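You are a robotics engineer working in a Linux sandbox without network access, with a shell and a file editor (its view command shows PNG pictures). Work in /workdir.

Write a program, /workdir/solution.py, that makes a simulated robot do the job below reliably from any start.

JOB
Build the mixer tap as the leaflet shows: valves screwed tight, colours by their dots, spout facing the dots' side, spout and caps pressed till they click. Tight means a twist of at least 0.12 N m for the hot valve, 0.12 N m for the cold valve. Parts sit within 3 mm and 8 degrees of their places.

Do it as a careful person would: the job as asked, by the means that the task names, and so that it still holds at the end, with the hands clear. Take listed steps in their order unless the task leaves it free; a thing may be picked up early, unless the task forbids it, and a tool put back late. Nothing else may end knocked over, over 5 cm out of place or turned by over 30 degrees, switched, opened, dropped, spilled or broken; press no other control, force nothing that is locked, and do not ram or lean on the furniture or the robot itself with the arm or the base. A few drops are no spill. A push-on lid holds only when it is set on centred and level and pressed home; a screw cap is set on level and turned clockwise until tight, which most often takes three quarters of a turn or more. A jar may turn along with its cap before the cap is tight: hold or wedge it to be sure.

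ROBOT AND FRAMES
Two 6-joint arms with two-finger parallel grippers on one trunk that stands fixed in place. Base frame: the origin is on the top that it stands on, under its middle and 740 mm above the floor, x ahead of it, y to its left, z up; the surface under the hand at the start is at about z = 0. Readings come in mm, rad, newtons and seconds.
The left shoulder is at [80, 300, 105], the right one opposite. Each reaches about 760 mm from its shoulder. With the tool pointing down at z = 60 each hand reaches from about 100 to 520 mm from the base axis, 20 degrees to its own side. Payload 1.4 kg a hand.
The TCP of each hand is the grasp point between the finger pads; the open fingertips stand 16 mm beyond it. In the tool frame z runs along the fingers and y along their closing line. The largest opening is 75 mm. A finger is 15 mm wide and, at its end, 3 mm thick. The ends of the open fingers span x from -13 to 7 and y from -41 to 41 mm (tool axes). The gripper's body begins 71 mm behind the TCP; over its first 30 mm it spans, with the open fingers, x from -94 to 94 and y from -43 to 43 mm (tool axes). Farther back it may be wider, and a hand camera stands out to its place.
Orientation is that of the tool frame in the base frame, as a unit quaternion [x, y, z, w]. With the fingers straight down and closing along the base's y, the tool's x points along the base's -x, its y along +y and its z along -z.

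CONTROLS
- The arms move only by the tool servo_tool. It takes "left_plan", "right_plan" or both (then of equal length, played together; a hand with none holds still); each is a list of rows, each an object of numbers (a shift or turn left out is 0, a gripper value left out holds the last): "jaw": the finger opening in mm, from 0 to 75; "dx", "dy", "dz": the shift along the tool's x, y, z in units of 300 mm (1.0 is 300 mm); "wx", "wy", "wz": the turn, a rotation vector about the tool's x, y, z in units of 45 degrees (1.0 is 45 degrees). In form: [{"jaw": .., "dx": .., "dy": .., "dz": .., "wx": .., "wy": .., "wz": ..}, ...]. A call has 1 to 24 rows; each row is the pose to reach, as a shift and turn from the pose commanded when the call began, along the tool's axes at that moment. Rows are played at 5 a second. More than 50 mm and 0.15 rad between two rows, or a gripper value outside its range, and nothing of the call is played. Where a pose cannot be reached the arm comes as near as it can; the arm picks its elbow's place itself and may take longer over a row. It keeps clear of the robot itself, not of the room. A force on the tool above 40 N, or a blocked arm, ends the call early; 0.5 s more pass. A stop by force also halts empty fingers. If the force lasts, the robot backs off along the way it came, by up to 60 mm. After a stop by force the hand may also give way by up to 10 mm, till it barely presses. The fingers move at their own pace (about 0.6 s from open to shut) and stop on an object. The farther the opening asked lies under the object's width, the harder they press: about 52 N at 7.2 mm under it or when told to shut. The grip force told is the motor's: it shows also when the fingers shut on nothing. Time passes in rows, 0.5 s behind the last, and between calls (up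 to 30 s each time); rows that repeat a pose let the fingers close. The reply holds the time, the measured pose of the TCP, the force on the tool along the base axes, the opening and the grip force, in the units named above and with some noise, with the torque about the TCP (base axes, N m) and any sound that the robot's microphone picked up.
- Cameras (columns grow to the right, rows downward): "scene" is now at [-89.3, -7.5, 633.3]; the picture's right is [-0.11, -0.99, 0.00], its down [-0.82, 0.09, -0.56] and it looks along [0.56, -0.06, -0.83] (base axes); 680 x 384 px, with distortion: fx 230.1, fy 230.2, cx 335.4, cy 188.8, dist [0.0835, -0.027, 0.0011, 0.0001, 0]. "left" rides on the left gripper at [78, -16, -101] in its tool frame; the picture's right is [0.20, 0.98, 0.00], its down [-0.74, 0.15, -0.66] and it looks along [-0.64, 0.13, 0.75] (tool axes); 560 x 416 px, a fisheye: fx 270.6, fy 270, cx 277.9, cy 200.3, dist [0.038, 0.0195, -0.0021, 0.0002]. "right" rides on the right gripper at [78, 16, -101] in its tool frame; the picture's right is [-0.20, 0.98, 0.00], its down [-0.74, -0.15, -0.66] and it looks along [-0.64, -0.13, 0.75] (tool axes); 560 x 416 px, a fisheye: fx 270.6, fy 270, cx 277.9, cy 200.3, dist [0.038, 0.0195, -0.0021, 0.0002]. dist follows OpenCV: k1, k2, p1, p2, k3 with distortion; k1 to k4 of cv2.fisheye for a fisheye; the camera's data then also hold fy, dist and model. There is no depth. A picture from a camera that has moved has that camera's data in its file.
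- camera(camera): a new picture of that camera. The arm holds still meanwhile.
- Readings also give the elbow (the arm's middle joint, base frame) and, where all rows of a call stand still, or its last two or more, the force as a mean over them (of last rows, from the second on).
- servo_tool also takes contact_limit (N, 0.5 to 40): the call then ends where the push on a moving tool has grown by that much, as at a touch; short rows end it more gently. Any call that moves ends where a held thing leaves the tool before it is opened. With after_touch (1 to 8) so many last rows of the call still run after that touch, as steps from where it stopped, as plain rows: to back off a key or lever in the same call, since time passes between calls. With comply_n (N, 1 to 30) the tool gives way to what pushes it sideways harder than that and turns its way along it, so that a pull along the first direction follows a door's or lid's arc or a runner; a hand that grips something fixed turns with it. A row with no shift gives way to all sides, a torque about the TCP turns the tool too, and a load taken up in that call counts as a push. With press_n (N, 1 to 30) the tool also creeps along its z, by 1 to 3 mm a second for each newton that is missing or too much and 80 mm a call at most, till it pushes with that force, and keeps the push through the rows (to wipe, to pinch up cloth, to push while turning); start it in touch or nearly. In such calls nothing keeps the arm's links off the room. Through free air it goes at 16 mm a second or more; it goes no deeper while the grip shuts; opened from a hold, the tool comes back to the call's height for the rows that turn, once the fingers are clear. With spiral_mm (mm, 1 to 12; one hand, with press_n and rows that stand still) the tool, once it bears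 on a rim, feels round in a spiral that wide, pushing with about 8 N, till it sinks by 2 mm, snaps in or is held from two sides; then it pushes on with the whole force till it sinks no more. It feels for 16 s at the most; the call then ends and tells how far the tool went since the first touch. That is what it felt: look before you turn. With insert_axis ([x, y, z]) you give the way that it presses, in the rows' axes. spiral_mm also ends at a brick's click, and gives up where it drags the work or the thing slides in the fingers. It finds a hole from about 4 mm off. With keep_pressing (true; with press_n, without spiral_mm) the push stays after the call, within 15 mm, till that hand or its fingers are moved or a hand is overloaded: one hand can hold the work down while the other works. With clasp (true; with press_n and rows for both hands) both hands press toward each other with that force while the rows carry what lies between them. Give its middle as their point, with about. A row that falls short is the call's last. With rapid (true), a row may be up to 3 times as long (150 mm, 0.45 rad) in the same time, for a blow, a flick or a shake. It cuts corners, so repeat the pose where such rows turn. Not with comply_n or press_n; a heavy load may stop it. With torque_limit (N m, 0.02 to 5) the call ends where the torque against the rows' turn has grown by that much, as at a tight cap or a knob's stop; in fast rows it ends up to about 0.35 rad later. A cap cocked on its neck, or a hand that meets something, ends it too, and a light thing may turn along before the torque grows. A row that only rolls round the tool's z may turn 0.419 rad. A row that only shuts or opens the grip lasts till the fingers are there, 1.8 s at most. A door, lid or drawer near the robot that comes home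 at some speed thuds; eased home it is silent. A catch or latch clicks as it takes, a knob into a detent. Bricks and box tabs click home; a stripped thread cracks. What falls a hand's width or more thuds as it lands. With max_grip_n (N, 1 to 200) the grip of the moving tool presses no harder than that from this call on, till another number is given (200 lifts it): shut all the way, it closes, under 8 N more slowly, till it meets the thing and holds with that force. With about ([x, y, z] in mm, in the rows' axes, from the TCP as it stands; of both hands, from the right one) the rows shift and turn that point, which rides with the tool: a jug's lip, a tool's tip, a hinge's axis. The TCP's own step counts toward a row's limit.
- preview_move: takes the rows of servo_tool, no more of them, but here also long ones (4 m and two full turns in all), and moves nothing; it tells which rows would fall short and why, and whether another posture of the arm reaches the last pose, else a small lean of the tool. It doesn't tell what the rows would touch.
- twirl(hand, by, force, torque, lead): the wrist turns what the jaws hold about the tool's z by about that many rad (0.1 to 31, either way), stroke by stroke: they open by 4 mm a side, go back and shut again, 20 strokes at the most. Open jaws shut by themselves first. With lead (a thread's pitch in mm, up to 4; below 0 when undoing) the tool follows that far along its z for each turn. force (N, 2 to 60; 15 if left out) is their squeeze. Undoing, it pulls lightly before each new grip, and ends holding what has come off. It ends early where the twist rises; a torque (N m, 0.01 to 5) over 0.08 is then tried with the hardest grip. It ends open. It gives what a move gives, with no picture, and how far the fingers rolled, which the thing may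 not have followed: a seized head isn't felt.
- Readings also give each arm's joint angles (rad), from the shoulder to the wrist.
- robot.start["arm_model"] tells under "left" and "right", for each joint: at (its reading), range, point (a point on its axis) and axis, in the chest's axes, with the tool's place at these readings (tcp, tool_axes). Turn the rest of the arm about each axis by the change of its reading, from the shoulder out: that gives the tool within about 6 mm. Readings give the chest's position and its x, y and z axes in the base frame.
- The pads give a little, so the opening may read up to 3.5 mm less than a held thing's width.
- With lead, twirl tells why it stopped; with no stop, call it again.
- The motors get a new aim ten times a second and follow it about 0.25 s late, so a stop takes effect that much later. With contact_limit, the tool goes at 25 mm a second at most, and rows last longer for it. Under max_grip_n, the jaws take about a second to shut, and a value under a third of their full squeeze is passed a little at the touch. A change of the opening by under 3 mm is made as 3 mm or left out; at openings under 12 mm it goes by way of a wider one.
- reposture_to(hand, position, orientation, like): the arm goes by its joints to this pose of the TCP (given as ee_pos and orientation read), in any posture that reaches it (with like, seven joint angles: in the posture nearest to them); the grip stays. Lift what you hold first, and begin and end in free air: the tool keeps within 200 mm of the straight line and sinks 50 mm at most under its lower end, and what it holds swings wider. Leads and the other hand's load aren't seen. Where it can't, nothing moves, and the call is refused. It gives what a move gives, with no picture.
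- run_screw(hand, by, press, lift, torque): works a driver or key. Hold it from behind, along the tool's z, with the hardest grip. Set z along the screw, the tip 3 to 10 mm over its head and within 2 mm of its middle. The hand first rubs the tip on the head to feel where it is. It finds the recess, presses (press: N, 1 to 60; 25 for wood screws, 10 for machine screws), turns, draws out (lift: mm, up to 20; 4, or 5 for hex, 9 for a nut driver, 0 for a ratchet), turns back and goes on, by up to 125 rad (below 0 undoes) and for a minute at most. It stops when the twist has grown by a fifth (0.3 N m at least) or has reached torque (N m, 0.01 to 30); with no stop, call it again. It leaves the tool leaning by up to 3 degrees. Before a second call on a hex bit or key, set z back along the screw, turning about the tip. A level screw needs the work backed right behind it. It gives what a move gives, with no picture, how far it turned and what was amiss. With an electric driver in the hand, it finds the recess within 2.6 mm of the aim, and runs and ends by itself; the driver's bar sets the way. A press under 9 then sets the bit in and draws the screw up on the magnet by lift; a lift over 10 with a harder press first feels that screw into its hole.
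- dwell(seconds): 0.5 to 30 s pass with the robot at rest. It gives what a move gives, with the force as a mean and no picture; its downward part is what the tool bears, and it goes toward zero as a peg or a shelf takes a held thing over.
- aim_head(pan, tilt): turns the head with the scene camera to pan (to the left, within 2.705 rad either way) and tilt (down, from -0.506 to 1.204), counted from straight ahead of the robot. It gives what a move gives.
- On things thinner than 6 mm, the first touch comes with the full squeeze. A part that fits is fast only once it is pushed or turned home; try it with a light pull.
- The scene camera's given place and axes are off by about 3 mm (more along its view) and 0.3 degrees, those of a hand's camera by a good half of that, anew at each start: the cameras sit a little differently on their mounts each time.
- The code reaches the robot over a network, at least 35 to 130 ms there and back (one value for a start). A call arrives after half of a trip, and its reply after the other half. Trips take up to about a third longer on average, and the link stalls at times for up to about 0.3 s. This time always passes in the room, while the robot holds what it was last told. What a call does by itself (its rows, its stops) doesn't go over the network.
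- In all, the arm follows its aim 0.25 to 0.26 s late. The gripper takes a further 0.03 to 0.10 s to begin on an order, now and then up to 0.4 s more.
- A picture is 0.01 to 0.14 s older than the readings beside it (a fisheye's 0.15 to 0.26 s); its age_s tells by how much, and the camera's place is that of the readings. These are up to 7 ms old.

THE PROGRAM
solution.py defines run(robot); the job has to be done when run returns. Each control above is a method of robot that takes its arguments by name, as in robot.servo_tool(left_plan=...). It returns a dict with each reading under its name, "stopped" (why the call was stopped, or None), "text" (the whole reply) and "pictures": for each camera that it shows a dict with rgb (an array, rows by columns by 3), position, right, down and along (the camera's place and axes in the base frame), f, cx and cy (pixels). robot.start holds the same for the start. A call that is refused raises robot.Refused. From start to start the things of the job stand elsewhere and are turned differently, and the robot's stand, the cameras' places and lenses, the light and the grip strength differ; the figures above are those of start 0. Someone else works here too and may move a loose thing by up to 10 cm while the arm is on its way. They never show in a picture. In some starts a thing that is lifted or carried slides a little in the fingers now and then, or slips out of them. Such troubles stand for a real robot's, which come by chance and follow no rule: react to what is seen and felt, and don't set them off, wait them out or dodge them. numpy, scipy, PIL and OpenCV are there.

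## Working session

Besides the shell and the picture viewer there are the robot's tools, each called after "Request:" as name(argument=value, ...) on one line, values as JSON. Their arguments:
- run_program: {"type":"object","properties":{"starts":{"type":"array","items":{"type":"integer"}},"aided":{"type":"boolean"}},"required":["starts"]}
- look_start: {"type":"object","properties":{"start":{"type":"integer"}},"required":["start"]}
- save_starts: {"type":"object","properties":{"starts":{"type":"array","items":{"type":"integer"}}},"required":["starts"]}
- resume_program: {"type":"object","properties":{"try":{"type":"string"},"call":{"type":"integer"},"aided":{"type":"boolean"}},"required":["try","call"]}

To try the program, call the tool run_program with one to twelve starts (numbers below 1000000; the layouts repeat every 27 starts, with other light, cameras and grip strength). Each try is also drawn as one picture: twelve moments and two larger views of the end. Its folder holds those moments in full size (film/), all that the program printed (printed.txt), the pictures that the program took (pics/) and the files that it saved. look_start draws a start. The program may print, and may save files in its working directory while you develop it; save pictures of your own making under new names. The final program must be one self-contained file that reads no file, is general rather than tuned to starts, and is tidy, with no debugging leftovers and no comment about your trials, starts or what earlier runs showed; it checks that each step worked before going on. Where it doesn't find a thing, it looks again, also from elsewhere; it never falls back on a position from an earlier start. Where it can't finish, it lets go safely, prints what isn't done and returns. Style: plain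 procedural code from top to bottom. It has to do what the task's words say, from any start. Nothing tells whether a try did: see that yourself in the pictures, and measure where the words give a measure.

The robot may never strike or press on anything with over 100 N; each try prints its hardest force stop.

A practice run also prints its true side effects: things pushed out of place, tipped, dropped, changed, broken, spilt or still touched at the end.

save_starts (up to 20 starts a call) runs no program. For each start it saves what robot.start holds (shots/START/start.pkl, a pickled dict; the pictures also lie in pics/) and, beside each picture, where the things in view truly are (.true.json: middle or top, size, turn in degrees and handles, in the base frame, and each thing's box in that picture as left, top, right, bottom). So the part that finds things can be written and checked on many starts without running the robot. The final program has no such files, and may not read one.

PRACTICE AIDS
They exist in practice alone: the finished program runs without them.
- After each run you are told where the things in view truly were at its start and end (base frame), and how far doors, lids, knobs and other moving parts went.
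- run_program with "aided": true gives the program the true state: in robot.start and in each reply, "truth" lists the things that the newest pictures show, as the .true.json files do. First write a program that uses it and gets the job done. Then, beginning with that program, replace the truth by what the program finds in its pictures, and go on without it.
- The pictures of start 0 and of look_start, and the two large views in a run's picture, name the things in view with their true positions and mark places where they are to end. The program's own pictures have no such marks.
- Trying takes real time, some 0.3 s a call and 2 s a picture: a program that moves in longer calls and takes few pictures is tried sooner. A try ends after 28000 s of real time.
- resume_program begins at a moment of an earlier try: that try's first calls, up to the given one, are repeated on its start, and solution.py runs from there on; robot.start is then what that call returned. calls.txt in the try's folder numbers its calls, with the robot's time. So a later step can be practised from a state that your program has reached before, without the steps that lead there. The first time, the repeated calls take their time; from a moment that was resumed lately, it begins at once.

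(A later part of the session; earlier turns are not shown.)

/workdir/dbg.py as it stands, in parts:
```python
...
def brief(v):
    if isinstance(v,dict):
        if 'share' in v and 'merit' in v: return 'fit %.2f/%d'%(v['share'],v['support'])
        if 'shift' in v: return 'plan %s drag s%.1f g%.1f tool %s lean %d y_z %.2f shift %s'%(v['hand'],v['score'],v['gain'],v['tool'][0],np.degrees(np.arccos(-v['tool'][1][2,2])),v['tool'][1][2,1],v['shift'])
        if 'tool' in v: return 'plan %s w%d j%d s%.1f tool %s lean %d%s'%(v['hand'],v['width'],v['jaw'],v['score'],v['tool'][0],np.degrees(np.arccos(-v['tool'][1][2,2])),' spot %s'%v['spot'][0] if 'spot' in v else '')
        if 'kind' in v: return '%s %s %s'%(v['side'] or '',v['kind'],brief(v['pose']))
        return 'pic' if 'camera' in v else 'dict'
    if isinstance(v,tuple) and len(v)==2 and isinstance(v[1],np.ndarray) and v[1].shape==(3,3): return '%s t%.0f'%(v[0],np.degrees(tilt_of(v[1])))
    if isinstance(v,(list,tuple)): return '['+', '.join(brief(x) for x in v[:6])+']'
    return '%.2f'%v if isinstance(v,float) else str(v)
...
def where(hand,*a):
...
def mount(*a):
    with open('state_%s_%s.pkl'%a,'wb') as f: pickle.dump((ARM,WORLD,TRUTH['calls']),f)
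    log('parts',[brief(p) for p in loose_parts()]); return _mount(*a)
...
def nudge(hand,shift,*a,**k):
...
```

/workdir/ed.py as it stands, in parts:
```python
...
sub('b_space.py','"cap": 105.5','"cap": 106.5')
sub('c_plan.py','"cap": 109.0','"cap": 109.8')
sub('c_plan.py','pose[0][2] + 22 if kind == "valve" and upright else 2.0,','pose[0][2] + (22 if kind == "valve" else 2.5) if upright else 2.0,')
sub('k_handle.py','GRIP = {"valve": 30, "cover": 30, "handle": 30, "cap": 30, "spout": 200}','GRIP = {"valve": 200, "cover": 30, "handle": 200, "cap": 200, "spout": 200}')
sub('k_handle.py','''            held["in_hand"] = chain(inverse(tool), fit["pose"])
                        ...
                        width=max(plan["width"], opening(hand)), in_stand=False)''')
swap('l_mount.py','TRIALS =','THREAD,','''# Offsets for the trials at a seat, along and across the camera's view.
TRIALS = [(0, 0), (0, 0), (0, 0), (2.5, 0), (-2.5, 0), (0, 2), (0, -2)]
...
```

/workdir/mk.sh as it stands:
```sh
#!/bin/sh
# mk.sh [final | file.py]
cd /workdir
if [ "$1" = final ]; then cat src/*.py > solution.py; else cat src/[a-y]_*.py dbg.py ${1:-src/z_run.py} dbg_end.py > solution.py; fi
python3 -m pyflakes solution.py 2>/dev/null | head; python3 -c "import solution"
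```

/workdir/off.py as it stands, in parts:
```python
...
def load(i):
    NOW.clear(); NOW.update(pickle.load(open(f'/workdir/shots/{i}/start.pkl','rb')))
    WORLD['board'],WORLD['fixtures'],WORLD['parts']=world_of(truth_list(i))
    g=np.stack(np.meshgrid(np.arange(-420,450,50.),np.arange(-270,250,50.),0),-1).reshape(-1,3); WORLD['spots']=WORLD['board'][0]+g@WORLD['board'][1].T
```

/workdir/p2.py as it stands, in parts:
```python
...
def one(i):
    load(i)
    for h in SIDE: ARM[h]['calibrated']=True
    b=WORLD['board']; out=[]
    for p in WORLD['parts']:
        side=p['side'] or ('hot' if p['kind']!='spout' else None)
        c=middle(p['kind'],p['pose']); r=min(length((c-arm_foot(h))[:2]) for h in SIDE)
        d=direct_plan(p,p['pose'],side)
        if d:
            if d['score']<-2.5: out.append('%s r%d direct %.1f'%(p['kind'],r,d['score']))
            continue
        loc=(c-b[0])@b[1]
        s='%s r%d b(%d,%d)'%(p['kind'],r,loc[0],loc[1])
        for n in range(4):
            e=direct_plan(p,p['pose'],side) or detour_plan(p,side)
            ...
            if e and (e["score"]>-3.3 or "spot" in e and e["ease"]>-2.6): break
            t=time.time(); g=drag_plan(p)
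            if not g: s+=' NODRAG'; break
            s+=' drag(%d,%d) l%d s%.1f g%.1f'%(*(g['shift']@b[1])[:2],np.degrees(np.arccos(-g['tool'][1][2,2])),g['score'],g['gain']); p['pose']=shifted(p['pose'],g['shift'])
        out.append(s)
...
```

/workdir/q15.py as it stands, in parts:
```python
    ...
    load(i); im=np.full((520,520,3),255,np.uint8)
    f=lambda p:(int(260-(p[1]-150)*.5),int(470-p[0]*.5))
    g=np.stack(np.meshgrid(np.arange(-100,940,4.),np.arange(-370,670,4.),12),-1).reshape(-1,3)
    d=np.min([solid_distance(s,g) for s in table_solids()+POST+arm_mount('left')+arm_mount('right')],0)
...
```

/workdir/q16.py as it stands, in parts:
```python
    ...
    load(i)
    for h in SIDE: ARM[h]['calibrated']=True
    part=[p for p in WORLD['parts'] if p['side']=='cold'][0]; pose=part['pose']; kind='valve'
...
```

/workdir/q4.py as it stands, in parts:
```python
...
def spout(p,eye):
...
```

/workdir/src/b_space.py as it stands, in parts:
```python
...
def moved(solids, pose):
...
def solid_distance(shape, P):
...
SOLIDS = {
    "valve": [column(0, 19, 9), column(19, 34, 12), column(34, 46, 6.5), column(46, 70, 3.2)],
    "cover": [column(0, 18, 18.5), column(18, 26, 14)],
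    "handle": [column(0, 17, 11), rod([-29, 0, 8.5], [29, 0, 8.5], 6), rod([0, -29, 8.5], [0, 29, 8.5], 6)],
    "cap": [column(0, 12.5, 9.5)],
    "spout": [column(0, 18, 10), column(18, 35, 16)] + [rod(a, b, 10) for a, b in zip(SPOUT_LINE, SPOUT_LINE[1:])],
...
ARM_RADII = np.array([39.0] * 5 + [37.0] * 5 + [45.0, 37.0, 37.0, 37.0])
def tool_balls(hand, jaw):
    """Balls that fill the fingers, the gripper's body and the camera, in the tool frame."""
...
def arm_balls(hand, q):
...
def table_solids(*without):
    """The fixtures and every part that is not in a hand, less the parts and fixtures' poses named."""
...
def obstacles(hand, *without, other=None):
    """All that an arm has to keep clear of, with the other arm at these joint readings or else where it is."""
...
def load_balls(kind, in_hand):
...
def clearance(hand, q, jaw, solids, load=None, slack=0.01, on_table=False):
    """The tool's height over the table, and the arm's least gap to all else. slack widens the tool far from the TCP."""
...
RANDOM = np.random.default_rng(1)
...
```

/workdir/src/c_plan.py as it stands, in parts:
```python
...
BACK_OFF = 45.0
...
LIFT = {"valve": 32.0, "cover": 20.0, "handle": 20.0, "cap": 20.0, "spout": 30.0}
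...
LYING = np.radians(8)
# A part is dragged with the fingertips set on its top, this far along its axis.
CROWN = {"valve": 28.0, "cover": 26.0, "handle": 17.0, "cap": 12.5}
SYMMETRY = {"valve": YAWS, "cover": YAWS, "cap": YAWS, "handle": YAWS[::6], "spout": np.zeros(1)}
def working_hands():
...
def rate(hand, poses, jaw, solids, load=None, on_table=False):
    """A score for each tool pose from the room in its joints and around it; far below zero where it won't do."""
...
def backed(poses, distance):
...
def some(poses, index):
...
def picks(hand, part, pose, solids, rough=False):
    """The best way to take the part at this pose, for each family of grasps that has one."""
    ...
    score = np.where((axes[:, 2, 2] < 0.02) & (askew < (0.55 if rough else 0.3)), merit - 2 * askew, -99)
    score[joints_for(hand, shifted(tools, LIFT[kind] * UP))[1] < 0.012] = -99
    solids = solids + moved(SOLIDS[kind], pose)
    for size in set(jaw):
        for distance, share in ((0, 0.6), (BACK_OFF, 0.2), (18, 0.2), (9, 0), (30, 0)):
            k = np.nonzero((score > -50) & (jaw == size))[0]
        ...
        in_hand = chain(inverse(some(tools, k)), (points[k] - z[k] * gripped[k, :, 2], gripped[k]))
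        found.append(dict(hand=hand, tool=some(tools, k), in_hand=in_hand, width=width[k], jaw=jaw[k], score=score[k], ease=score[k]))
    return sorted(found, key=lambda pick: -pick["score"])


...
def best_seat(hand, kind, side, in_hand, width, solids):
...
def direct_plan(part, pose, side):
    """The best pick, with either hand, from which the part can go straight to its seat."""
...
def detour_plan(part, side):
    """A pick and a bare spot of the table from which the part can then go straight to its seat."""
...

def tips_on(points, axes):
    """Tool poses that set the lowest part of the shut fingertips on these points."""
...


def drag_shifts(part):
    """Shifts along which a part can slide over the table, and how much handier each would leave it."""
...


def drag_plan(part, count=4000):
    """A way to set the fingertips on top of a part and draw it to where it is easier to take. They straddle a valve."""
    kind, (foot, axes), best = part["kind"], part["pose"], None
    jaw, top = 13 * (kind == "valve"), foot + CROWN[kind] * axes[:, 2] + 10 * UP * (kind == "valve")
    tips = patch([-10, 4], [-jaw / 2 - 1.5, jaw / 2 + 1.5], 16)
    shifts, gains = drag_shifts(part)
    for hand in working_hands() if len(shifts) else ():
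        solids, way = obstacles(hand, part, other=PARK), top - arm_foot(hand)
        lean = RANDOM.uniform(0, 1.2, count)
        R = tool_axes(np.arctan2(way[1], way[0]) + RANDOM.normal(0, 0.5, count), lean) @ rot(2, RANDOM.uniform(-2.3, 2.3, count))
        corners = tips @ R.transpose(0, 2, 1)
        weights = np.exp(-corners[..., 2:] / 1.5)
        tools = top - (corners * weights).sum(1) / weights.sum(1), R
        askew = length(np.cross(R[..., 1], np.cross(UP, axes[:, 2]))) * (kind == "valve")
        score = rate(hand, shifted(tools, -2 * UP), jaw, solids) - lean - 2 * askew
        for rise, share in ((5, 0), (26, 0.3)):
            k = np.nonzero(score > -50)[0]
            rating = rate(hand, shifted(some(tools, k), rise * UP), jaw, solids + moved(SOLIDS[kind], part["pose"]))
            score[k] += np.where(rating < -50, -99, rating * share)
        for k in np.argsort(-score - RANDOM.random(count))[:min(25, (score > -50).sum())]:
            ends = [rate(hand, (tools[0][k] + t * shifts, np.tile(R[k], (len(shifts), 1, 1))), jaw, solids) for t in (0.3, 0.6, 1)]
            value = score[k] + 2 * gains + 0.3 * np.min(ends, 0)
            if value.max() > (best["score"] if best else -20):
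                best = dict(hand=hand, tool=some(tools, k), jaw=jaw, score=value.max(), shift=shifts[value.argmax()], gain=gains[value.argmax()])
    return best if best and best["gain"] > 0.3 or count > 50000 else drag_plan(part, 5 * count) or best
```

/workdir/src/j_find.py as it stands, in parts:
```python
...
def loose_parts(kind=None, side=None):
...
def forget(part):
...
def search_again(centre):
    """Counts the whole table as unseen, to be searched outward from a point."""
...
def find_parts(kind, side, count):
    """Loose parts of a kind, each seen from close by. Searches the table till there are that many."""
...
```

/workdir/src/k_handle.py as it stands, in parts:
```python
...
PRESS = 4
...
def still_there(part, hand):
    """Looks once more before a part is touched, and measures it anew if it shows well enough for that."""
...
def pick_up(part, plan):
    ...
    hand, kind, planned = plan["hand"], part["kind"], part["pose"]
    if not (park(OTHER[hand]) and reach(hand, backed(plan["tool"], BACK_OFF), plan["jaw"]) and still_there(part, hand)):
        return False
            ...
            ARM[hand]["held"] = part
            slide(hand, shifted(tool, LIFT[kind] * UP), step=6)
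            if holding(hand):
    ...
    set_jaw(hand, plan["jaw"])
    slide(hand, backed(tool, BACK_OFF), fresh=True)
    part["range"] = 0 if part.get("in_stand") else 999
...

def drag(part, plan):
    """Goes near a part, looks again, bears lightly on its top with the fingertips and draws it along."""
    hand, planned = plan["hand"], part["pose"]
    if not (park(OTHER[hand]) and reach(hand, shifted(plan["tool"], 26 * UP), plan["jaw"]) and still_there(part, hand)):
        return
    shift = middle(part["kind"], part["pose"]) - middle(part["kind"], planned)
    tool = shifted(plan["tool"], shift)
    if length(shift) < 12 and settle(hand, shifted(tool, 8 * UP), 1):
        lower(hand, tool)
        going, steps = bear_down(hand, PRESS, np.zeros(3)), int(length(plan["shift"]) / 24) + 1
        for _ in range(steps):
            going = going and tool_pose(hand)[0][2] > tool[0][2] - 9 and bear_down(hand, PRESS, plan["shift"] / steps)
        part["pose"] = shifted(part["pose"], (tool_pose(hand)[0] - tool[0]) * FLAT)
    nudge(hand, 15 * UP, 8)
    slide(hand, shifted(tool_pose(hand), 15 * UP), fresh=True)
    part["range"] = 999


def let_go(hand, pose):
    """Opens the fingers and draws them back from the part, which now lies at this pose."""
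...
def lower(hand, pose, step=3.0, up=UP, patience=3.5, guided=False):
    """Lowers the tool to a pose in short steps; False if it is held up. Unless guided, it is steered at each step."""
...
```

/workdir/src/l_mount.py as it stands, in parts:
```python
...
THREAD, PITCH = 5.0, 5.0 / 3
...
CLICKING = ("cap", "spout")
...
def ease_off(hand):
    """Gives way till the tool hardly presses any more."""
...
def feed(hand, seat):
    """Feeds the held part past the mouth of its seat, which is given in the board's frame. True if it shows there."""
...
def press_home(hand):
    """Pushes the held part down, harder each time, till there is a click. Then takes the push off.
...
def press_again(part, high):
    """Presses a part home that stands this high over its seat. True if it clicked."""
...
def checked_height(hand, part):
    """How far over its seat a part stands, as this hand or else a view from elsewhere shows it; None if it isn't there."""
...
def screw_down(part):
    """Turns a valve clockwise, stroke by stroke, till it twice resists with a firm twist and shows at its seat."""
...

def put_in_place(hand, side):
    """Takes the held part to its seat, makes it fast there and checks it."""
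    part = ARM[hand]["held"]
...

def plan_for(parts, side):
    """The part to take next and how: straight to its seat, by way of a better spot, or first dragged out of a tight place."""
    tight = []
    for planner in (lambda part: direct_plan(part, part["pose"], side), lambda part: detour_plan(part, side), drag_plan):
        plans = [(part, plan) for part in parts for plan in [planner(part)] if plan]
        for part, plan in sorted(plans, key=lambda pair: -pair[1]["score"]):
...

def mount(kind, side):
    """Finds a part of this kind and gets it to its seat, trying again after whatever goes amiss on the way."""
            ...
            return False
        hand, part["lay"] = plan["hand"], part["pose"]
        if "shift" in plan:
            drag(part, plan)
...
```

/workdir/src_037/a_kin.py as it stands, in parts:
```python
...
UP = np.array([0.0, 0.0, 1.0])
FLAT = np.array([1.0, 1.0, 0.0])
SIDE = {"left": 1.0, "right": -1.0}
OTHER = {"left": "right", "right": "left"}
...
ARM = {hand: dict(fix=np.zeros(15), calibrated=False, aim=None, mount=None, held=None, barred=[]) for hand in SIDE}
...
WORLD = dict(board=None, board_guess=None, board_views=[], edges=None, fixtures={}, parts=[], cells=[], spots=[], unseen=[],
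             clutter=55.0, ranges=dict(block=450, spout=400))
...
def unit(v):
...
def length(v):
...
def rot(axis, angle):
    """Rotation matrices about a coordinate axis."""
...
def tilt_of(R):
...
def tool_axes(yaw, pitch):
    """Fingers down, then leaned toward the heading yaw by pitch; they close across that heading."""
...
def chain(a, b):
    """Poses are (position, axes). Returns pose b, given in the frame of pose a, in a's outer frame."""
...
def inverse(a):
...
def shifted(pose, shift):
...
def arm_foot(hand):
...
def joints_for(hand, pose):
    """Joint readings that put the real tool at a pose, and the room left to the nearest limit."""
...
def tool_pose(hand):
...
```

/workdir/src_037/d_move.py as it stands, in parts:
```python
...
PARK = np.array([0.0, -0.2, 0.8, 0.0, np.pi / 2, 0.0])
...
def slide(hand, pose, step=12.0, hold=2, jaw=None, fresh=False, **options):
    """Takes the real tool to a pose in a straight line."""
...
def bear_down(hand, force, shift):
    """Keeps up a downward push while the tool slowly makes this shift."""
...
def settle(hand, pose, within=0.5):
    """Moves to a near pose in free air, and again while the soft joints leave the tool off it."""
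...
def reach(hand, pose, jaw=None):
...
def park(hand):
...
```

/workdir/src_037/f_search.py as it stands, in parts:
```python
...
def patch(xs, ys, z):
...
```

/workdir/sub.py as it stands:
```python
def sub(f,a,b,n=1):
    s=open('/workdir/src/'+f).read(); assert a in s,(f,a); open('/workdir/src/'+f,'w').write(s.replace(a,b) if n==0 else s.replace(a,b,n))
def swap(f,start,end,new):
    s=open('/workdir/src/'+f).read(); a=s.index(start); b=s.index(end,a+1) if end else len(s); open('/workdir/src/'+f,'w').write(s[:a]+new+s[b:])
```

```bash
cd /workdir; cat > ed1.py <<'E'
from sub import *
sub('c_plan.py','''    score[joints_for(hand, shifted(tools, LIFT[kind] * UP))[1] < 0.012] = -99
''','''    lift, back = LIFT[kind] if upright else 18.0, 30.0 if rough and not upright else BACK_OFF
    score[joints_for(hand, shifted(tools, lift * UP))[1] < 0.012] = -99
''')
sub('c_plan.py','((0, 0.6), (BACK_OFF, 0.2), (18, 0.2), (9, 0), (30, 0))','((0, 0.6), (back, 0.2), (18, 0.2), (9, 0), (0.7 * back, 0))')
sub('c_plan.py','''width=width[k], jaw=jaw[k], score=score[k], ease=score[k]))''','''width=width[k], jaw=jaw[k],
                          lift=lift, back=back, score=score[k], ease=score[k]))''')
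sub('c_plan.py','''# A part is dragged with the fingertips set on its top, this far along its axis.
CROWN = {"valve": 28.0, "cover"''','''# A part is dragged with the fingertips set on its top, at this height.
CROWN = {"cover"''')
swap('c_plan.py','def tips_on','def drag_shifts','''def tip_poses(hand, part, point, count):
    """Tool poses that set the shut fingertips down on a point on or beside a part, and their scores."""
    solids, way = obstacles(hand, part, other=PARK), point - arm_foot(hand)
    lean = RANDOM.uniform(0, 1.2, count)
    R = tool_axes(np.arctan2(way[1], way[0]) + RANDOM.normal(0, 0.5, count), lean) @ rot(2, RANDOM.uniform(-2.3, 2.3, count))
    corners = patch([-10, 4], [-1.5, 1.5], 16) @ R.transpose(0, 2, 1)
    weights = np.exp(-corners[..., 2:] / 1.5)
    tools = point - (corners * weights).sum(1) / weights.sum(1), R
    score = rate(hand, shifted(tools, -2 * UP * (point[2] > 5)), 0, solids, on_table=True) - lean
    for rise, share in ((4, 0), (12, 0), (26, 0.3)):
        k = np.nonzero(score > -50)[0]
        rating = rate(hand, shifted(some(tools, k), rise * UP), 0, solids + moved(SOLIDS[part["kind"]], part["pose"]))
        score[k] += np.where(rating < -50, -99, rating * share)
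    best = np.argsort(-score - RANDOM.random(count))[:min(25, (score > -50).sum())]
    return some(tools, best), score[best]


''')
swap('c_plan.py','def drag_plan',None,'''def drag_plan(part, count=4000):
    """A way to set the fingertips on top of a part and draw it to where it is easier to take."""
    (shifts, gains), best = drag_shifts(part), None
    for hand in working_hands() if len(shifts) else ():
        solids = obstacles(hand, part, other=PARK)
        tools, scores = tip_poses(hand, part, part["pose"][0] + CROWN[part["kind"]] * UP, count)
        for p, R, score in zip(*tools, scores):
            ends = [rate(hand, (p + t * shifts, np.tile(R, (len(shifts), 1, 1))), 0, solids) for t in (0.3, 0.6, 1)]
            value = score + 2 * gains + 0.3 * np.min(ends, 0)
            k = value.argmax()
            if value[k] > (best["score"] if best else -20):
                way = np.linspace(0, 1, int(length(shifts[k]) / 24) + 2)[:, None] * shifts[k]
                best = dict(hand=hand, tool=(p, R), way=way, end=shifted(part["pose"], shifts[k]), score=value[k], gain=gains[k])
    return best if best and best["gain"] > 0.3 or count > 50000 else drag_plan(part, 5 * count) or best


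def swing_plan(part):
    """A way to set the fingertips beside the stem of a lying valve and sweep it round till it is easier to take."""
    (foot, axes), best = part["pose"], None
    pivot, along = (foot + 22 * axes[:, 2]) * FLAT, unit(axes[:, 2] * FLAT)

    def ease(pose):
        return max([pick["score"] for hand in working_hands()
                    for pick in picks(hand, part, pose, obstacles(hand, part, other=PARK), True)], default=-6)

    now = ease(part["pose"])
    for angle in np.radians([-25, 25, -50, 50, -75, 75, -100, 100]):
        turns = rot(2, angle * np.linspace(0, 1, 6))
        poses = pivot + turns @ (foot - pivot), turns @ axes
        balls = np.array([load_balls("valve", pose) for pose in zip(*poses)])
        gap = (np.min([solid_distance(shape, balls[..., :3]) for shape in table_solids(part)], 0) - balls[..., 3]).min(1)
        gain = ease(some(poses, -1)) - now if gap.min() > min(gap[0], 0) - 3 else 0
        behind = -np.sign(angle) * np.cross(UP, along)
        way = np.vstack([39 * along + 14 * behind, turns[1:] @ (39 * along + 7 * behind)])
        for hand in working_hands() if gain > 0.3 else ():
            (p, R), score = tip_poses(hand, part, pivot + way[0] + 1.5 * UP, 8000)
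            for shift in way - way[0] if len(score) else ():
                score += 0.1 * rate(hand, (p + shift, R), 0, obstacles(hand, part, other=PARK), on_table=True) + 0.0
            value = score + 2 * gain - abs(angle) / 2
            if len(score) and score.max() > -8 and (not best or value.max() > best["score"]):
                best = dict(hand=hand, tool=some((p, R), score.argmax()), way=way - way[0], end=some(poses, -1), score=value.max(), gain=gain)
    return best

'''.replace(' + 0.0\n','\n'))
swap('k_handle.py','def drag(','def let_go','''def drag(part, plan):
    """Goes near a part, looks again, sets the shut fingertips down lightly and draws them along the planned way."""
    hand, planned = plan["hand"], part["pose"]
    if not (park(OTHER[hand]) and reach(hand, shifted(plan["tool"], 26 * UP), 0) and still_there(part, hand)):
        return
    shift = chain(part["pose"], chain(inverse(planned), plan["tool"]))[0] - plan["tool"][0]
    tool = shifted(plan["tool"], shift)
    if length(shift) < 12 and settle(hand, shifted(tool, 8 * UP), 1):
        lower(hand, tool, patience=9)
        going = bear_down(hand, PRESS, np.zeros(3))
        for step in np.diff(plan["way"], axis=0):
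            going = going and tool_pose(hand)[0][2] > tool[0][2] - 9 and bear_down(hand, PRESS, step)
        part["pose"] = plan["end"] if going else part["pose"]
    nudge(hand, 15 * UP, 8)
    slide(hand, shifted(tool_pose(hand), 15 * UP), fresh=True)
    part["range"] = 999


''')
sub('k_handle.py','reach(hand, backed(plan["tool"], BACK_OFF), plan["jaw"]) and still','reach(hand, backed(plan["tool"], plan["back"]), plan["jaw"]) and still')
sub('k_handle.py','LIFT[kind] * UP), step=6','plan["lift"] * UP), step=6')
sub('k_handle.py','slide(hand, backed(tool, BACK_OFF), fresh=True)','slide(hand, backed(tool, plan["back"]), fresh=True)')
sub('l_mount.py','''    for planner in (lambda part: direct_plan(part, part["pose"], side), lambda part: detour_plan(part, side), drag_plan):''','''    for planner in (lambda part: direct_plan(part, part["pose"], side), lambda part: detour_plan(part, side),
                    lambda part: drag_plan(part) if part["kind"] in CROWN else swing_plan(part) if tilt_of(part["pose"][1]) > 1 else None):''')
sub('l_mount.py','if "shift" in plan:','if "way" in plan:')
s=open('dbg.py').read()
s=s.replace("if 'shift' in v:","if 'way' in v:").replace("v['shift'])","v['way'][-1])")
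open('dbg.py','w').write(s)
s=open('p2.py').read()
s=s.replace("g=drag_plan(p)","g=(swing_plan if p['kind']=='valve' else drag_plan)(p)").replace("(g['shift']@b[1])","(g['way'][-1]@b[1])").replace("p['pose']=shifted(p['pose'],g['shift'])","s+=' %.0fs'%(time.time()-t); p['pose']=g['end']")
open('p2.py','w').write(s)
E
python3 ed1.py; ./mk.sh; time OMP_NUM_THREADS=1 python3 p2.py 4 5 6 8 16 0
```

```text
4: valve r428 b(-96,133) [~w24 -2.5 e-0.2]
    valve r577 b(-253,132) [~w34 -4.2 e-1.9]
5: valve r546 b(-196,133) [~w46 -3.2 e-1.4]
    valve r623 b(-311,142) [~w34 -3.6 e-2.0]
6: valve r510 b(-140,125) [~w46 -3.1 e-1.2]
    valve r687 b(-246,268) [NONE] drag(-9,39) l50 s7.5 g4.9 4s [~w46 -3.4 e-1.1]
8: cover r685 b(281,230) [NONE] drag(59,-103) l49 s-2.0 g0.4 8s [w37 -0.8 e-0.7]
    valve r361 direct -2.6
16: cap r731 b(290,-8) [NONE] drag(-103,-59) l57 s2.6 g2.0 1s [w19 -0.5 e-0.5]
    valve r281 b(-263,42) [~w18 -2.8 e-1.1]
0: handle r713 b(-372,208) [NONE] drag(-31,-115) l65 s0.1 g1.0 0s [NONE] drag(31,-115) l37 s2.4 g1.5 1s [w57 -0.5 e-0.5]
    valve r456 b(-179,34) [~w46 -2.8 e-1.1]
    valve r502 b(-264,18) [~w46 -2.6 e-1.0]
real	1m8.180s
user	1m49.069s
sys	0m1.831s
```

```bash
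cd /workdir; cat > q17.py <<'E'
from off import *
load(8)
for h in SIDE: ARM[h]['calibrated']=True
part=max([p for p in WORLD['parts'] if p['kind']=='cover'],key=lambda p:min(length(p['pose'][0]-arm_foot(h)) for h in SIDE))
print(part['pose'][0],[length(part['pose'][0]-arm_foot(h)) for h in SIDE],[(k,v[0]) for k,v in WORLD['fixtures'].items()],[(p['kind'],p['pose'][0].round()) for p in WORLD['parts']])
hand='right'; point=part['pose'][0]+26*UP; way=point-arm_foot(hand); count=60000
lean = RANDOM.uniform(0, 1.5, count); dy=RANDOM.normal(0, 0.6, count); roll=RANDOM.uniform(-3.14, 3.14, count)
R = tool_axes(np.arctan2(way[1], way[0]) + dy, lean) @ rot(2, roll)
corners = patch([-10, 4], [-1.5, 1.5], 16) @ R.transpose(0, 2, 1); weights = np.exp(-corners[..., 2:] / 1.5)
tools = point - (corners * weights).sum(1) / weights.sum(1), R
q,room=joints_for(hand,tools); k=np.nonzero(room>.012)[0]; print(len(k))
groups={n:moved(SOLIDS[n.split()[0]],p) for n,p in WORLD['fixtures'].items()}; groups['spout']=[s for p in WORLD['parts'] if p['kind']=='spout' for s in moved(SOLIDS['spout'],p['pose'])]
G={n:clearance(hand,q[k],0,s)[:,1] for n,s in groups.items()}; G['table']=clearance(hand,q[k],0,[])[:,0]
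m=np.min(list(G.values()),0)
for j in np.argsort(-m)[:12]: print(np.degrees([lean[k[j]],dy[k[j]],roll[k[j]]]).round(),room[k[j]].round(2),{n:round(g[j]) for n,g in G.items() if g[j]<40})
print((m>1).sum(),(m>-3).sum())
E
OMP_NUM_THREADS=1 python3 q17.py; sed -i 's/int(260-(p\[1\]-150)\*.5)/int(260-(p[1]-Y0)*.5)/; s/np.arange(-370,670,4.)/np.arange(Y0-520,Y0+520,4.)/; s/^ims=\[\]/ims=[]; Y0=-150/' q15.py; python3 q15.py 8 >/dev/null; grep -n "plan_for\|drag" runs/031_start8/log.txt | cut -c1-250
```

```text
[ 745. -275.    0.] [np.float64(894.3433345198029), np.float64(685.4560525664647)] [('board', array([ 383.33, -238.82,    0.  ])), ('block', array([270.2 ,   1.59,   0.  ])), ('stand', array([ 630.47, -274.53,    0.  ])), ('wall', array([722.74, 100.59,   0.  ])), ('leaflet', array([593., -11.,   0.]))] [('cover', array([191., -62.,   0.])), ('handle', array([114., -18.,   0.])), ('cover', array([ 745., -275.,    0.])), ('handle', array([ 336., -363.,    0.])), ('valve', array([ 340., -121.,   15.])), ('cap', array([ 534., -511.,   -0.])), ('valve', array([297., -28.,   7.])), ('cap', array([139., -81.,  -0.])), ('spout', array([ 630., -275.,    8.]))]
14053
[ 50.  29. 116.] 0.02 {'stand': 18, 'spout': 6, 'table': 15}
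[ 54. -21.   4.] 0.13 {'stand': 6, 'leaflet': 7, 'spout': 5, 'table': 13}
[ 49.  33. 141.] 0.04 {'stand': 16, 'spout': 6, 'table': 5}
[ 51.  29. 114.] 0.06 {'stand': 18, 'spout': 5, 'table': 17}
[ 49.  24. 104.] 0.05 {'stand': 19, 'spout': 5, 'table': 25}
[ 48.  32. 145.] 0.05 {'stand': 14, 'spout': 5, 'table': 5}
[ 52.  30. 110.] 0.05 {'stand': 16, 'spout': 4, 'table': 17}
[ 49.  24. 103.] 0.07 {'stand': 18, 'spout': 4, 'table': 25}
[ 49.  33. 143.] 0.06 {'stand': 16, 'spout': 5, 'table': 4}
[ 45.  28. 141.] 0.04 {'stand': 15, 'spout': 4, 'table': 12}
[ 55.  34. 120.] 0.08 {'stand': 14, 'spout': 6, 'table': 4}
[ 51.  31. 133.] 0.12 {'stand': 15, 'spout': 3, 'table': 5}
32 164
24:  81  plan_for [cold valve [298.5 -28.7   5.6] t0] cold -> [cold valve [298.5 -28.7   5.6] t0, plan right w24 j42 s-0.9 tool [293.  -25.6  44.3] lean 15] 
25:  81  plan_for [ cover [189.1 -61.9  -0.2] t0] hot -> [ cover [189.1 -61.9  -0.2] t0, plan right w37 j55 s-0.3 tool [181.5 -59.8  18.7] lean 20] 
26:  81  plan_for [ handle [ 338.2 -364.3   -0.1] t0] hot -> [ handle [ 338.2 -364.3   -0.1] t0, plan right w57 j75 s-0.2 tool [ 334.4 -370.1   18.7] lean 19] 
27:  81  plan_for [cold cap [138.2 -80.5  -0.1] t0] cold -> [cold cap [138.2 -80.5  -0.1] t0, plan right w19 j37 s-0.2 tool [145.7 -84.8  18.7] lean 20] 
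28:  81  plan_for [ handle [112.4 -18.1   0.2] t0] hot -> [ handle [112.4 -18.1   0.2] t0, plan right w57 j75 s-0.4 tool [107.2 -22.5  18.7] lean 19] 
29:  81  plan_for [hot valve [390.2 -99.   14.4] t97] hot -> [hot valve [390.2 -99.   14.4] t97, plan right w24 j42 s-1.6 tool [355.3 -87.4  17.4] lean 40] 
30:  81  plan_for [ cover [ 755.4 -277.1   -0.2] t0] hot -> [None, None] 
31:  81  plan_for [hot cap [ 536.5 -512.1   -0.1] t0] hot -> [hot cap [ 536.5 -512.1   -0.1] t0, plan right w19 j37 s-0.2 tool [ 528.2 -509.9   18.7] lean 20] 
```

View /workdir/shots/8/pics/000_scene.png

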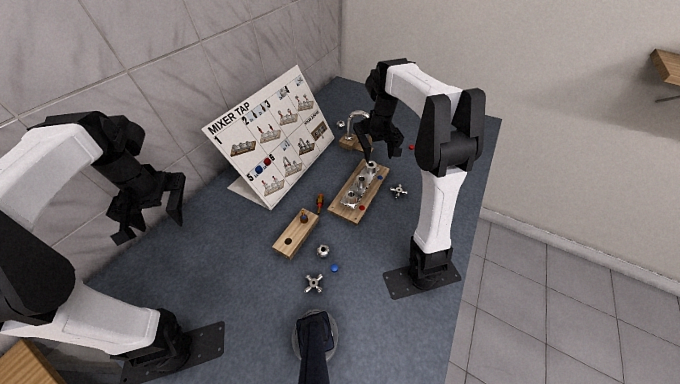

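```bash
cd /workdir; sed -e 's/^from off import \*/from viz import */; s/^load(8)/restore(shots("031_start8")[-1])/; s/^for h in SIDE: ARM.*//' q17.py > q18.py; cat >> q18.py <<'E'
j=np.argmax(m); (p,R),arm=arm_balls(hand,q[k[j]]); balls=tool_balls(hand,0); P=p+balls[:,:3]@R.T
d=np.min([solid_distance(s,P) for s in groups['spout']],0)-balls[:,3]; print(balls[np.argsort(d)[:3]],np.sort(d)[:3]); print(np.min([solid_distance(s,arm) for s in groups['spout']],0)-ARM_RADII)
print(ARM['right']['fix'])
E
OMP_NUM_THREADS=1 python3 q18.py
```

```text
[ 755.37 -277.13   -0.17] [np.float64(903.6723304148842), np.float64(695.7487289759364)] [('board', array([ 384.37, -240.62,    0.  ])), ('leaflet', array([591.,  -5.,   0.])), ('wall', array([715.05,  98.05,   0.  ])), ('wall 2', array([-127.12,  274.12,    0.  ])), ('wall 3', array([ 878.39, -731.39,    0.  ])), ('stand', array([ 631.73, -276.13,    0.21])), ('block', array([270.86,  -0.12,  -1.52]))] [('spout', array([ 632., -276.,    7.])), ('valve', array([298., -29.,   6.])), ('cover', array([189., -62.,  -0.])), ('handle', array([ 338., -364.,   -0.])), ('cap', array([138., -80.,  -0.])), ('handle', array([112., -18.,   0.])), ('valve', array([390., -99.,  14.])), ('cover', array([ 755., -277.,   -0.])), ('cap', array([ 536., -513.,   -0.]))]
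10515
[ 60. -21.   6.] 0.07 {'leaflet': 2, 'stand': 6, 'spout': 1, 'table': -1}
[ 59. -21.  10.] 0.05 {'leaflet': -1, 'stand': 10, 'spout': -1, 'table': 3}
[78. 28. 83.] 0.23 {'stand': -1, 'spout': -5, 'table': -4}
[ 59. -19.  -0.] 0.03 {'leaflet': 10, 'stand': -6, 'spout': 2, 'table': -2}
[ 61. -21.  13.] 0.15 {'leaflet': -6, 'stand': 14, 'spout': -6, 'table': 0}
[78. 28. 88.] 0.24 {'board': 39, 'leaflet': 39, 'wall': 39, 'wall 2': 39, 'wall 3': 39, 'stand': -2, 'block': 39, 'spout': -6, 'table': -6}
[74. 29. 75.] 0.15 {'stand': 9, 'spout': -6, 'table': 5}
[77. 28. 77.] 0.21 {'stand': 1, 'spout': -6, 'table': -1}
[74. 29. 81.] 0.15 {'stand': 8, 'spout': -6, 'table': 3}
[ 76.  57. -70.] 0.09 {'stand': -3, 'spout': -6, 'table': -6}
[ 61. -19.   0.] 0.14 {'leaflet': 9, 'stand': -5, 'spout': 1, 'table': -7}
[71. 28. 68.] 0.12 {'stand': 7, 'spout': -7, 'table': 13}
0 2
[[ -44.    0. -150.   31.]
 [ -44.    0. -125.   31.]
 [ -44.    0. -175.   31.]] [ 3.01  4.43 13.44]
[385.67 338.98 293.64 250.17 209.36 216.6  174.27 133.41  94.87  61.26  26.51  14.83  42.01  61.31]
[ -0.01  -0.    -0.    -0.07  -0.04  -0.06 -16.19  -0.13   0.67   1.9    0.73   1.3   -0.     0.    -0.  ]
```

```bash
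cd /workdir; cat > ed1.py <<'E'
from sub import *
swap('l_mount.py','def put_in_place','def plan_for','''def see_home(hand, part, fast):
    """Checks that a part is down on its seat, and presses it again till it is. fast: it needs no more clicking."""
    for _ in range(4):
        high = checked_height(hand, part)
        if high is None and not (fast and part["kind"] in CLICKING):
            forget(part)
            part["seated"] = False
            search_again(part["pose"][0] * FLAT)
            return False
        if fast and (high is None or high < 2.5):
            return True
        fast = press_again(part, max(high, 1.5)) or fast
    return False


def put_in_place(hand, side, loosely):
    """Takes the held part to its seat and, unless it is only to stand there loosely, makes it fast and checks it."""
    part = ARM[hand]["held"]
    kind = part["kind"]
    for _ in range(3):
        score, seat = best_seat(hand, kind, side, part["in_hand"], part["width"], obstacles(hand))
        fed = score > -50 and feed(hand, chain(inverse(WORLD["board"]), seat))
        park(OTHER[hand])
        if fed or not ARM[hand]["held"]:
            break
    if not fed:
        return False
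    fast = kind not in CLICKING or not loosely and press_home(hand)
    ease_off(hand)
    part["seated"] = True
    let_go(hand, seat)
    if kind == "valve":
        part["pose"] = shifted(seat, -THREAD * UP)
        return screw_down(part) or screw_down(part)
    return loosely or see_home(hand, part, fast)


''')
swap('l_mount.py','def mount','        hand, part["lay"]','''def mount(kind, side, loosely=False):
    """Finds a part of this kind and gets it to its seat, trying again after whatever goes amiss on the way.

    Where the spout on its stand bars the way to a part, it waits loosely in its socket till its turn comes."""
    for part in WORLD["parts"]:
        if kind == part["kind"] == "spout" and part["seated"]:
            return press_again(part, 1.5) or see_home(working_hands()[0], part, False)
    for _ in range(14):
        parts = find_parts(kind, side, 1)
        if not parts:
            return False
        part, plan = plan_for(parts, side)
        if not plan or plan.get("gain", 9) < 0.6:
            spouts = [spout for spout in loose_parts("spout") if spout is not parts[0] and length(spout["pose"][0] - parts[0]["pose"][0]) < 250]
            if spouts and mount("spout", None, True):
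                continue
        if not plan:
            return False
''')
sub('l_mount.py','put_in_place(hand, side)\n','put_in_place(hand, side, loosely)\n')
s=open('dbg.py').read()
s=s.replace("with open('state_%s_%s.pkl'%a,'wb') as f","with open('state_%s_%s.pkl'%(a[0],a[1] if len(a)<3 else 'loose'),'wb') as f")
open('dbg.py','w').write(s)
E
python3 ed1.py; ./mk.sh
```

```text
(no output)
```

Request:
run_program(starts=[4,5,6,8,16,19], aided=true)

```text
start 4: the program ran to its end; ended at 2116 s after 1029 calls; force stops 3, the hardest at 48 N; side effects: none; picture: runs/041_start4/film.png
truly, at the start (base frame, mm): valve cover middle [361.0, 182.0, 13.0], turned 154.0 degrees; cross handle middle [356.0, -150.0, 9.0], turned -159.0 degrees; valve cover middle [275.0, 101.0, 13.0], turned -24.0 degrees; cross handle middle [246.0, -141.0, 9.0], turned 80.0 degrees; hot valve middle [456.0, -136.0, 11.0], turned 100.0 degrees; index cap middle [57.0, 65.0, 6.0], turned 126.0 degrees; cold valve middle [613.0, -135.0, 11.0], turned 7.0 degrees; index cap middle [530.0, 2.0, 6.0], turned 30.0 degrees; spout middle [160.0, -107.0, 88.0], turned 180.0 degrees; tap leaflet middle [420.0, -340.0, 133.0], turned -174.0 degrees
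truly, at the end (base frame, mm): valve cover middle [285.0, 0.0, 75.0], turned 64.0 degrees; cross handle middle [435.0, 0.0, 97.0], turned 169.0 degrees; valve cover middle [435.0, 0.0, 75.0], turned 7.0 degrees; cross handle middle [285.0, 0.0, 97.0], turned -1.0 degrees; index cap middle [435.0, 0.0, 113.0], turned -99.0 degrees; index cap middle [285.0, 0.0, 113.0], turned 72.0 degrees; spout middle [350.0, 42.0, 123.0], turned -167.0 degrees
The tap is built.

start 5: the program ran to its end; ended at 1431 s after 726 calls; force stops 1, the hardest at 40 N; side effects: none; picture: runs/041_start5/film.png
truly, at the start (base frame, mm): valve cover middle [341.0, 299.0, 13.0], turned 10.0 degrees; cross handle middle [475.0, 79.0, 9.0], turned 20.0 degrees; valve cover middle [224.0, 160.0, 13.0], turned 119.0 degrees; cross handle middle [133.0, 69.0, 9.0], turned 62.0 degrees; hot valve middle [596.0, 191.0, 11.0], turned -158.0 degrees; index cap middle [115.0, -181.0, 6.0], turned -25.0 degrees; cold valve middle [683.0, 266.0, 11.0], turned 22.0 degrees; index cap middle [707.0, 403.0, 6.0], turned 100.0 degrees; spout middle [295.0, -69.0, 88.0], turned -135.0 degrees; tap leaflet middle [605.0, -81.0, 133.0], turned -127.0 degrees
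truly, at the end (base frame, mm): valve cover middle [414.0, 201.0, 75.0], turned -47.0 degrees; cross handle middle [308.0, 95.0, 97.0], turned -47.0 degrees; valve cover middle [308.0, 95.0, 75.0], turned 75.0 degrees; cross handle middle [413.0, 202.0, 97.0], turned 133.0 degrees; index cap middle [414.0, 202.0, 113.0], turned 62.0 degrees; index cap middle [308.0, 95.0, 113.0], turned 30.0 degrees; spout middle [329.0, 178.0, 123.0], turned -133.0 degrees
The tap is built.

start 6: the program ran to its end; ended at 1291 s after 686 calls; force stops 5, the hardest at 45 N; side effects: none; picture: runs/041_start6/film.png
truly, at the start (base frame, mm): valve cover middle [462.0, 328.0, 13.0], turned 50.0 degrees; cross handle middle [324.0, 293.0, 9.0], turned -82.0 degrees; valve cover middle [177.0, -111.0, 13.0], turned -169.0 degrees; cross handle middle [226.0, 253.0, 9.0], turned 128.0 degrees; hot valve middle [550.0, 157.0, 11.0], turned -77.0 degrees; index cap middle [182.0, 71.0, 6.0], turned 111.0 degrees; cold valve middle [726.0, 131.0, 11.0], turned -134.0 degrees; index cap middle [447.0, 420.0, 6.0], turned -136.0 degrees; spout middle [295.0, -69.0, 88.0], turned -135.0 degrees; tap leaflet middle [567.0, -113.0, 133.0], turned -135.0 degrees
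truly, at the end (base frame, mm): valve cover middle [308.0, 95.0, 75.0], turned -131.0 degrees; cross handle middle [308.0, 96.0, 98.0], turned -138.0 degrees; valve cover middle [414.0, 201.0, 75.0], turned -169.0 degrees; cross handle middle [413.0, 202.0, 97.0], turned 47.0 degrees; index cap middle [414.0, 202.0, 113.0], turned 147.0 degrees; cold valve middle [308.0, 95.0, 77.0], turned 165.0 degrees; index cap middle [447.0, 420.0, 6.0], turned -136.0 degrees; spout middle [295.0, -69.0, 88.0], turned -135.0 degrees
Not done: hot cap, cold cap, spout

start 8: the program ran to its end; ended at 1261 s after 582 calls; force stops 2, the hardest at 44 N; side effects: mixer spout is still touched; picture: runs/041_start8/film.png
truly, at the start (base frame, mm): valve cover middle [191.0, -62.0, 13.0], turned 42.0 degrees; cross handle middle [114.0, -18.0, 9.0], turned -150.0 degrees; valve cover middle [745.0, -275.0, 13.0], turned 113.0 degrees; cross handle middle [336.0, -363.0, 9.0], turned -33.0 degrees; hot valve middle [354.0, -89.0, 11.0], turned 66.0 degrees; index cap middle [534.0, -511.0, 6.0], turned 28.0 degrees; cold valve middle [297.0, -28.0, 42.0], turned 100.0 degrees; index cap middle [139.0, -81.0, 6.0], turned 37.0 degrees; spout middle [599.0, -306.0, 88.0], turned -45.0 degrees; tap leaflet middle [593.0, -11.0, 133.0], turned -45.0 degrees
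truly, at the end (base frame, mm): valve cover middle [329.0, -188.0, 75.0], turned -18.0 degrees; cross handle middle [114.0, -18.0, 9.0], turned -150.0 degrees; valve cover middle [745.0, -275.0, 13.0], turned 113.0 degrees; cross handle middle [336.0, -363.0, 9.0], turned -33.0 degrees; hot valve middle [329.0, -187.0, 77.0], turned -91.0 degrees; index cap middle [534.0, -511.0, 6.0], turned 28.0 degrees; cold valve middle [435.0, -293.0, 77.0], turned -5.0 degrees; index cap middle [139.0, -81.0, 6.0], turned 37.0 degrees; spout middle [251.0, -340.0, 791.0], turned -8.0 degrees
Not done: cold cover, hot handle, cold handle, hot cap, cold cap, spout

start 16: the program ran to its end; ended at 591 s after 253 calls; force stops 0; side effects: none; picture: runs/041_start16/film.png
truly, at the start (base frame, mm): valve cover middle [304.0, 135.0, 13.0], turned 114.0 degrees; cross handle middle [195.0, -82.0, 9.0], turned 60.0 degrees; valve cover middle [452.0, -170.0, 13.0], turned -93.0 degrees; cross handle middle [537.0, -182.0, 9.0], turned 174.0 degrees; hot valve middle [234.0, -4.0, 11.0], turned 163.0 degrees; index cap middle [730.0, -6.0, 6.0], turned 115.0 degrees; cold valve middle [177.0, 44.0, 11.0], turned 161.0 degrees; index cap middle [89.0, -43.0, 6.0], turned 135.0 degrees; spout middle [640.0, 107.0, 88.0], turned 0.0 degrees; tap leaflet middle [487.0, 354.0, 133.0], turned 1.0 degrees
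truly, at the end (base frame, mm): valve cover middle [304.0, 135.0, 13.0], turned 114.0 degrees; cross handle middle [195.0, -82.0, 9.0], turned 60.0 degrees; valve cover middle [452.0, -170.0, 13.0], turned -93.0 degrees; cross handle middle [537.0, -182.0, 9.0], turned 174.0 degrees; hot valve middle [365.0, 0.0, 77.0], turned -153.0 degrees; index cap middle [730.0, -6.0, 6.0], turned 115.0 degrees; cold valve middle [515.0, 0.0, 82.0], turned -121.0 degrees; index cap middle [89.0, -43.0, 6.0], turned 135.0 degrees; spout middle [640.0, 107.0, 88.0], turned 0.0 degrees
Not done: cold valve, hot cover, cold cover, hot handle, cold handle, hot cap, cold cap, spout

start 19: the program ran to its end; ended at 1443 s after 737 calls; force stops 0; side effects: none; picture: runs/041_start19/film.png
truly, at the start (base frame, mm): valve cover middle [240.0, 601.0, 13.0], turned 163.0 degrees; cross handle middle [447.0, 580.0, 9.0], turned 102.0 degrees; valve cover middle [27.0, 119.0, 13.0], turned -149.0 degrees; cross handle middle [213.0, -47.0, 9.0], turned -73.0 degrees; hot valve middle [327.0, 418.0, 11.0], turned 159.0 degrees; index cap middle [374.0, -137.0, 6.0], turned 39.0 degrees; cold valve middle [384.0, 645.0, 11.0], turned 179.0 degrees; index cap middle [287.0, 739.0, 6.0], turned 59.0 degrees; spout middle [357.0, 60.0, 88.0], turned -90.0 degrees; tap leaflet middle [563.0, 303.0, 133.0], turned -87.0 degrees
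truly, at the end (base frame, mm): valve cover middle [251.0, 335.0, 75.0], turned 150.0 degrees; cross handle middle [250.0, 335.0, 97.0], turned 88.0 degrees; valve cover middle [250.0, 185.0, 75.0], turned -59.0 degrees; cross handle middle [250.0, 185.0, 97.0], turned 2.0 degrees; index cap middle [250.0, 335.0, 113.0], turned 80.0 degrees; index cap middle [250.0, 185.0, 113.0], turned -46.0 degrees; spout middle [207.0, 257.0, 123.0], turned -86.0 degrees
The tap is built.
```

```bash
cd /workdir; python3 summ.py 041
```

```text
041_start4 o13 calls 1029 cpu 183 | 96:va-ho R~ o L z-0.0 | 276:va-co R~ reach@290 h? reach@293 h? o L miss@337 STOP@351(the force on the tool passed its limit a) pspiral b? z-0.1 | 401:co-ho R z-1.2 | 448:co-co L z-0.6 | 495:ha-ho R b? b? z-0.2/2 | 540:ha-co R refit!542 pick_up!542 o R z-0.0/2 | 588:ca-ho L h? p10 p16 p23 snap z-0.4 | 639:ca-co L pick_up!650 o R c? p10 p16 p23 snap z-0.6 | 698:sp-No R pick_up!700 R refit!703 STOP@707(the force on the tool passed its limit a) held@707 pick_up!709 R refit!711 STOP@712(the force on the tool passed its limit a) reach@713 pick_up!714 R c? c? miss@745 c? miss@761 p10 p16 p23 p29 press_home!797 zNone o z2.59/-5 o zNone press_again@809 take_again@809 p10 p16 snap b? z-1.0/1 | 832:sq-sp o z-0.6/14 take_again@837 o z-9.3/14 take_again@859 o z-0.6/13 take_again@879 o z-4.8/9 take_again@900 o z-2.1/14 take_again@920 | 935:sq-ha o z-0.0/-9 take_again@940 o z2.34/11 take_again@953 o z0.12/-5 take_again@973 o z-5.8/13 take_again@988 o b? z1.70/-36 take_again@1009 held@1020 take_again!1022 | 1022:sq-ha o z2.18/-0
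041_start5 o15 calls 726 cpu 136 | 99:va-ho L~ o2 L h? miss@157 STOP@169(the force on the tool passed its limit a) pspiral z-0.3 | 212:va-co L~ o L c? z-0.2 | 319:co-ho L z-0.2 | 367:co-co L z-0.2 | 412:ha-ho L z-0.7/-2 | 454:ha-co L z-0.6/2 | 498:ca-ho L c? p10 snap z-0.9 | 542:ca-co L pick_up!553 o L pick_up!569 o L drag@571 p4 p4 p4 p4 p4 o L drag@587 p4 p4 p4 p4 p4 o L c? p10 p16 p23 snap z-2.3 | 652:sp-No R p10 p16 p23 snap b? z-0.6/1 | 715:sq-sp o z2.31/2 | 720:sq-ha o z-0.9/-4 | 722:sq-ha o z-1.2/-1
041_start6 o4 calls 686 cpu 121 | 74:va-ho L~ o L z-1.2 | 181:va-co L~ held@190 pick_up!192 o L drag@195 p4 p4 p4 p4 p4 p4 o L~ o L held@243 pick_up!245 o L held@256 pick_up!258 o L h? z-2.5 | 344:co-ho L z-0.3 | 396:co-co L z-0.0 | 444:ha-ho L b? b? c? z-0.4/-1 | 485:ha-co L b? c? b? z-0.4/1 | 526:ca-ho L refit!528 pick_up!528 L refit!530 pick_up!530 L c? c? miss@563 h? c? c? snap c? p10 p16 p23 p29 STOP@599(the force on the tool passed its limit a) press_home!601 z-3.4 press_again@604 take_again@604 p10 p16 p23 p29 STOP@622(the force on the tool passed its limit a) press_home!623 press_again!625 z-3.8 press_again@626 take_again@626 p10 p16 p23 p29 STOP@642(the force on the tool passed its limit a) press_home!643 press_again!645 z-4.2 press_again@646 take_again@646 p10 p16 p23 p29 STOP@662(the force on the tool passed its limit a) press_home!663 press_again!665 z-4.3 press_again@666 take_again@666 p10 p16 p23 p29 STOP@681(the force on the tool passed its limit a) press_home!682 press_again!684 put_in_place!684 FAILED
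041_start8 o8 calls 582 cpu 151 | 75:va-ho R z-0.0 | 158:va-co R c? z-0.4 | 247:co-ho R z-0.5 | 292:co-co NOPLAN | 292:sp-No-Tr R b? b? miss@321 b? b? b? b? miss@345 b? b? b? b? miss@371 b? b? b? b? miss@400 b? reach@406 reach@407 b? miss@415 h? b? reach@420 h? b? reach@423 h? b? reach@426 reach@427 h? b? miss@431 b? feed!437 put_in_place!439 o9 x o7 x o3 x2 o6 x2 o x2 o x o x o x o2 x2 o x2 o x o2 x3 o3 x o9 x2 o2 x FAILED FAILED
041_start16 o4 calls 253 cpu 55 | 69:va-ho L z-0.4 | 169:va-co L~ o R c? c? miss@231 c? pspiral h? stroke_plan!251 screw_down!251 stroke_plan!251 screw_down!251 put_in_place!251 FAILED
041_start19 o14 calls 737 cpu 122 | 101:va-ho L~ h? o L c? z0.19 | 212:va-co L put_in_place!226 o L z-0.0 | 322:co-ho L z-0.2 | 366:co-co L z-0.8 | 410:ha-ho L z-0.3/-2 | 454:ha-co L b? b? b? z-0.4/-4 | 500:ca-ho L c? h? c? p10 p16 p23 snap z-3.3 | 540:ca-co L c? c? p10 p16 p23 snap z-0.9 | 581:sp-No R b? feed!603 b? b? reach@629 p10 p16 p23 p29 press_home!653 z-4.0/3 press_again@656 take_again@656 p10 p16 snap z-0.6/-1 | 672:sq-sp o z-4.9/9 take_again@677 b? o z-4.3/6 take_again@696 b? o z0.62/2 | 717:sq-ha o z2.47/-10 take_again@719 o z1.64/2 | 733:sq-ha o z2.24/-2
```

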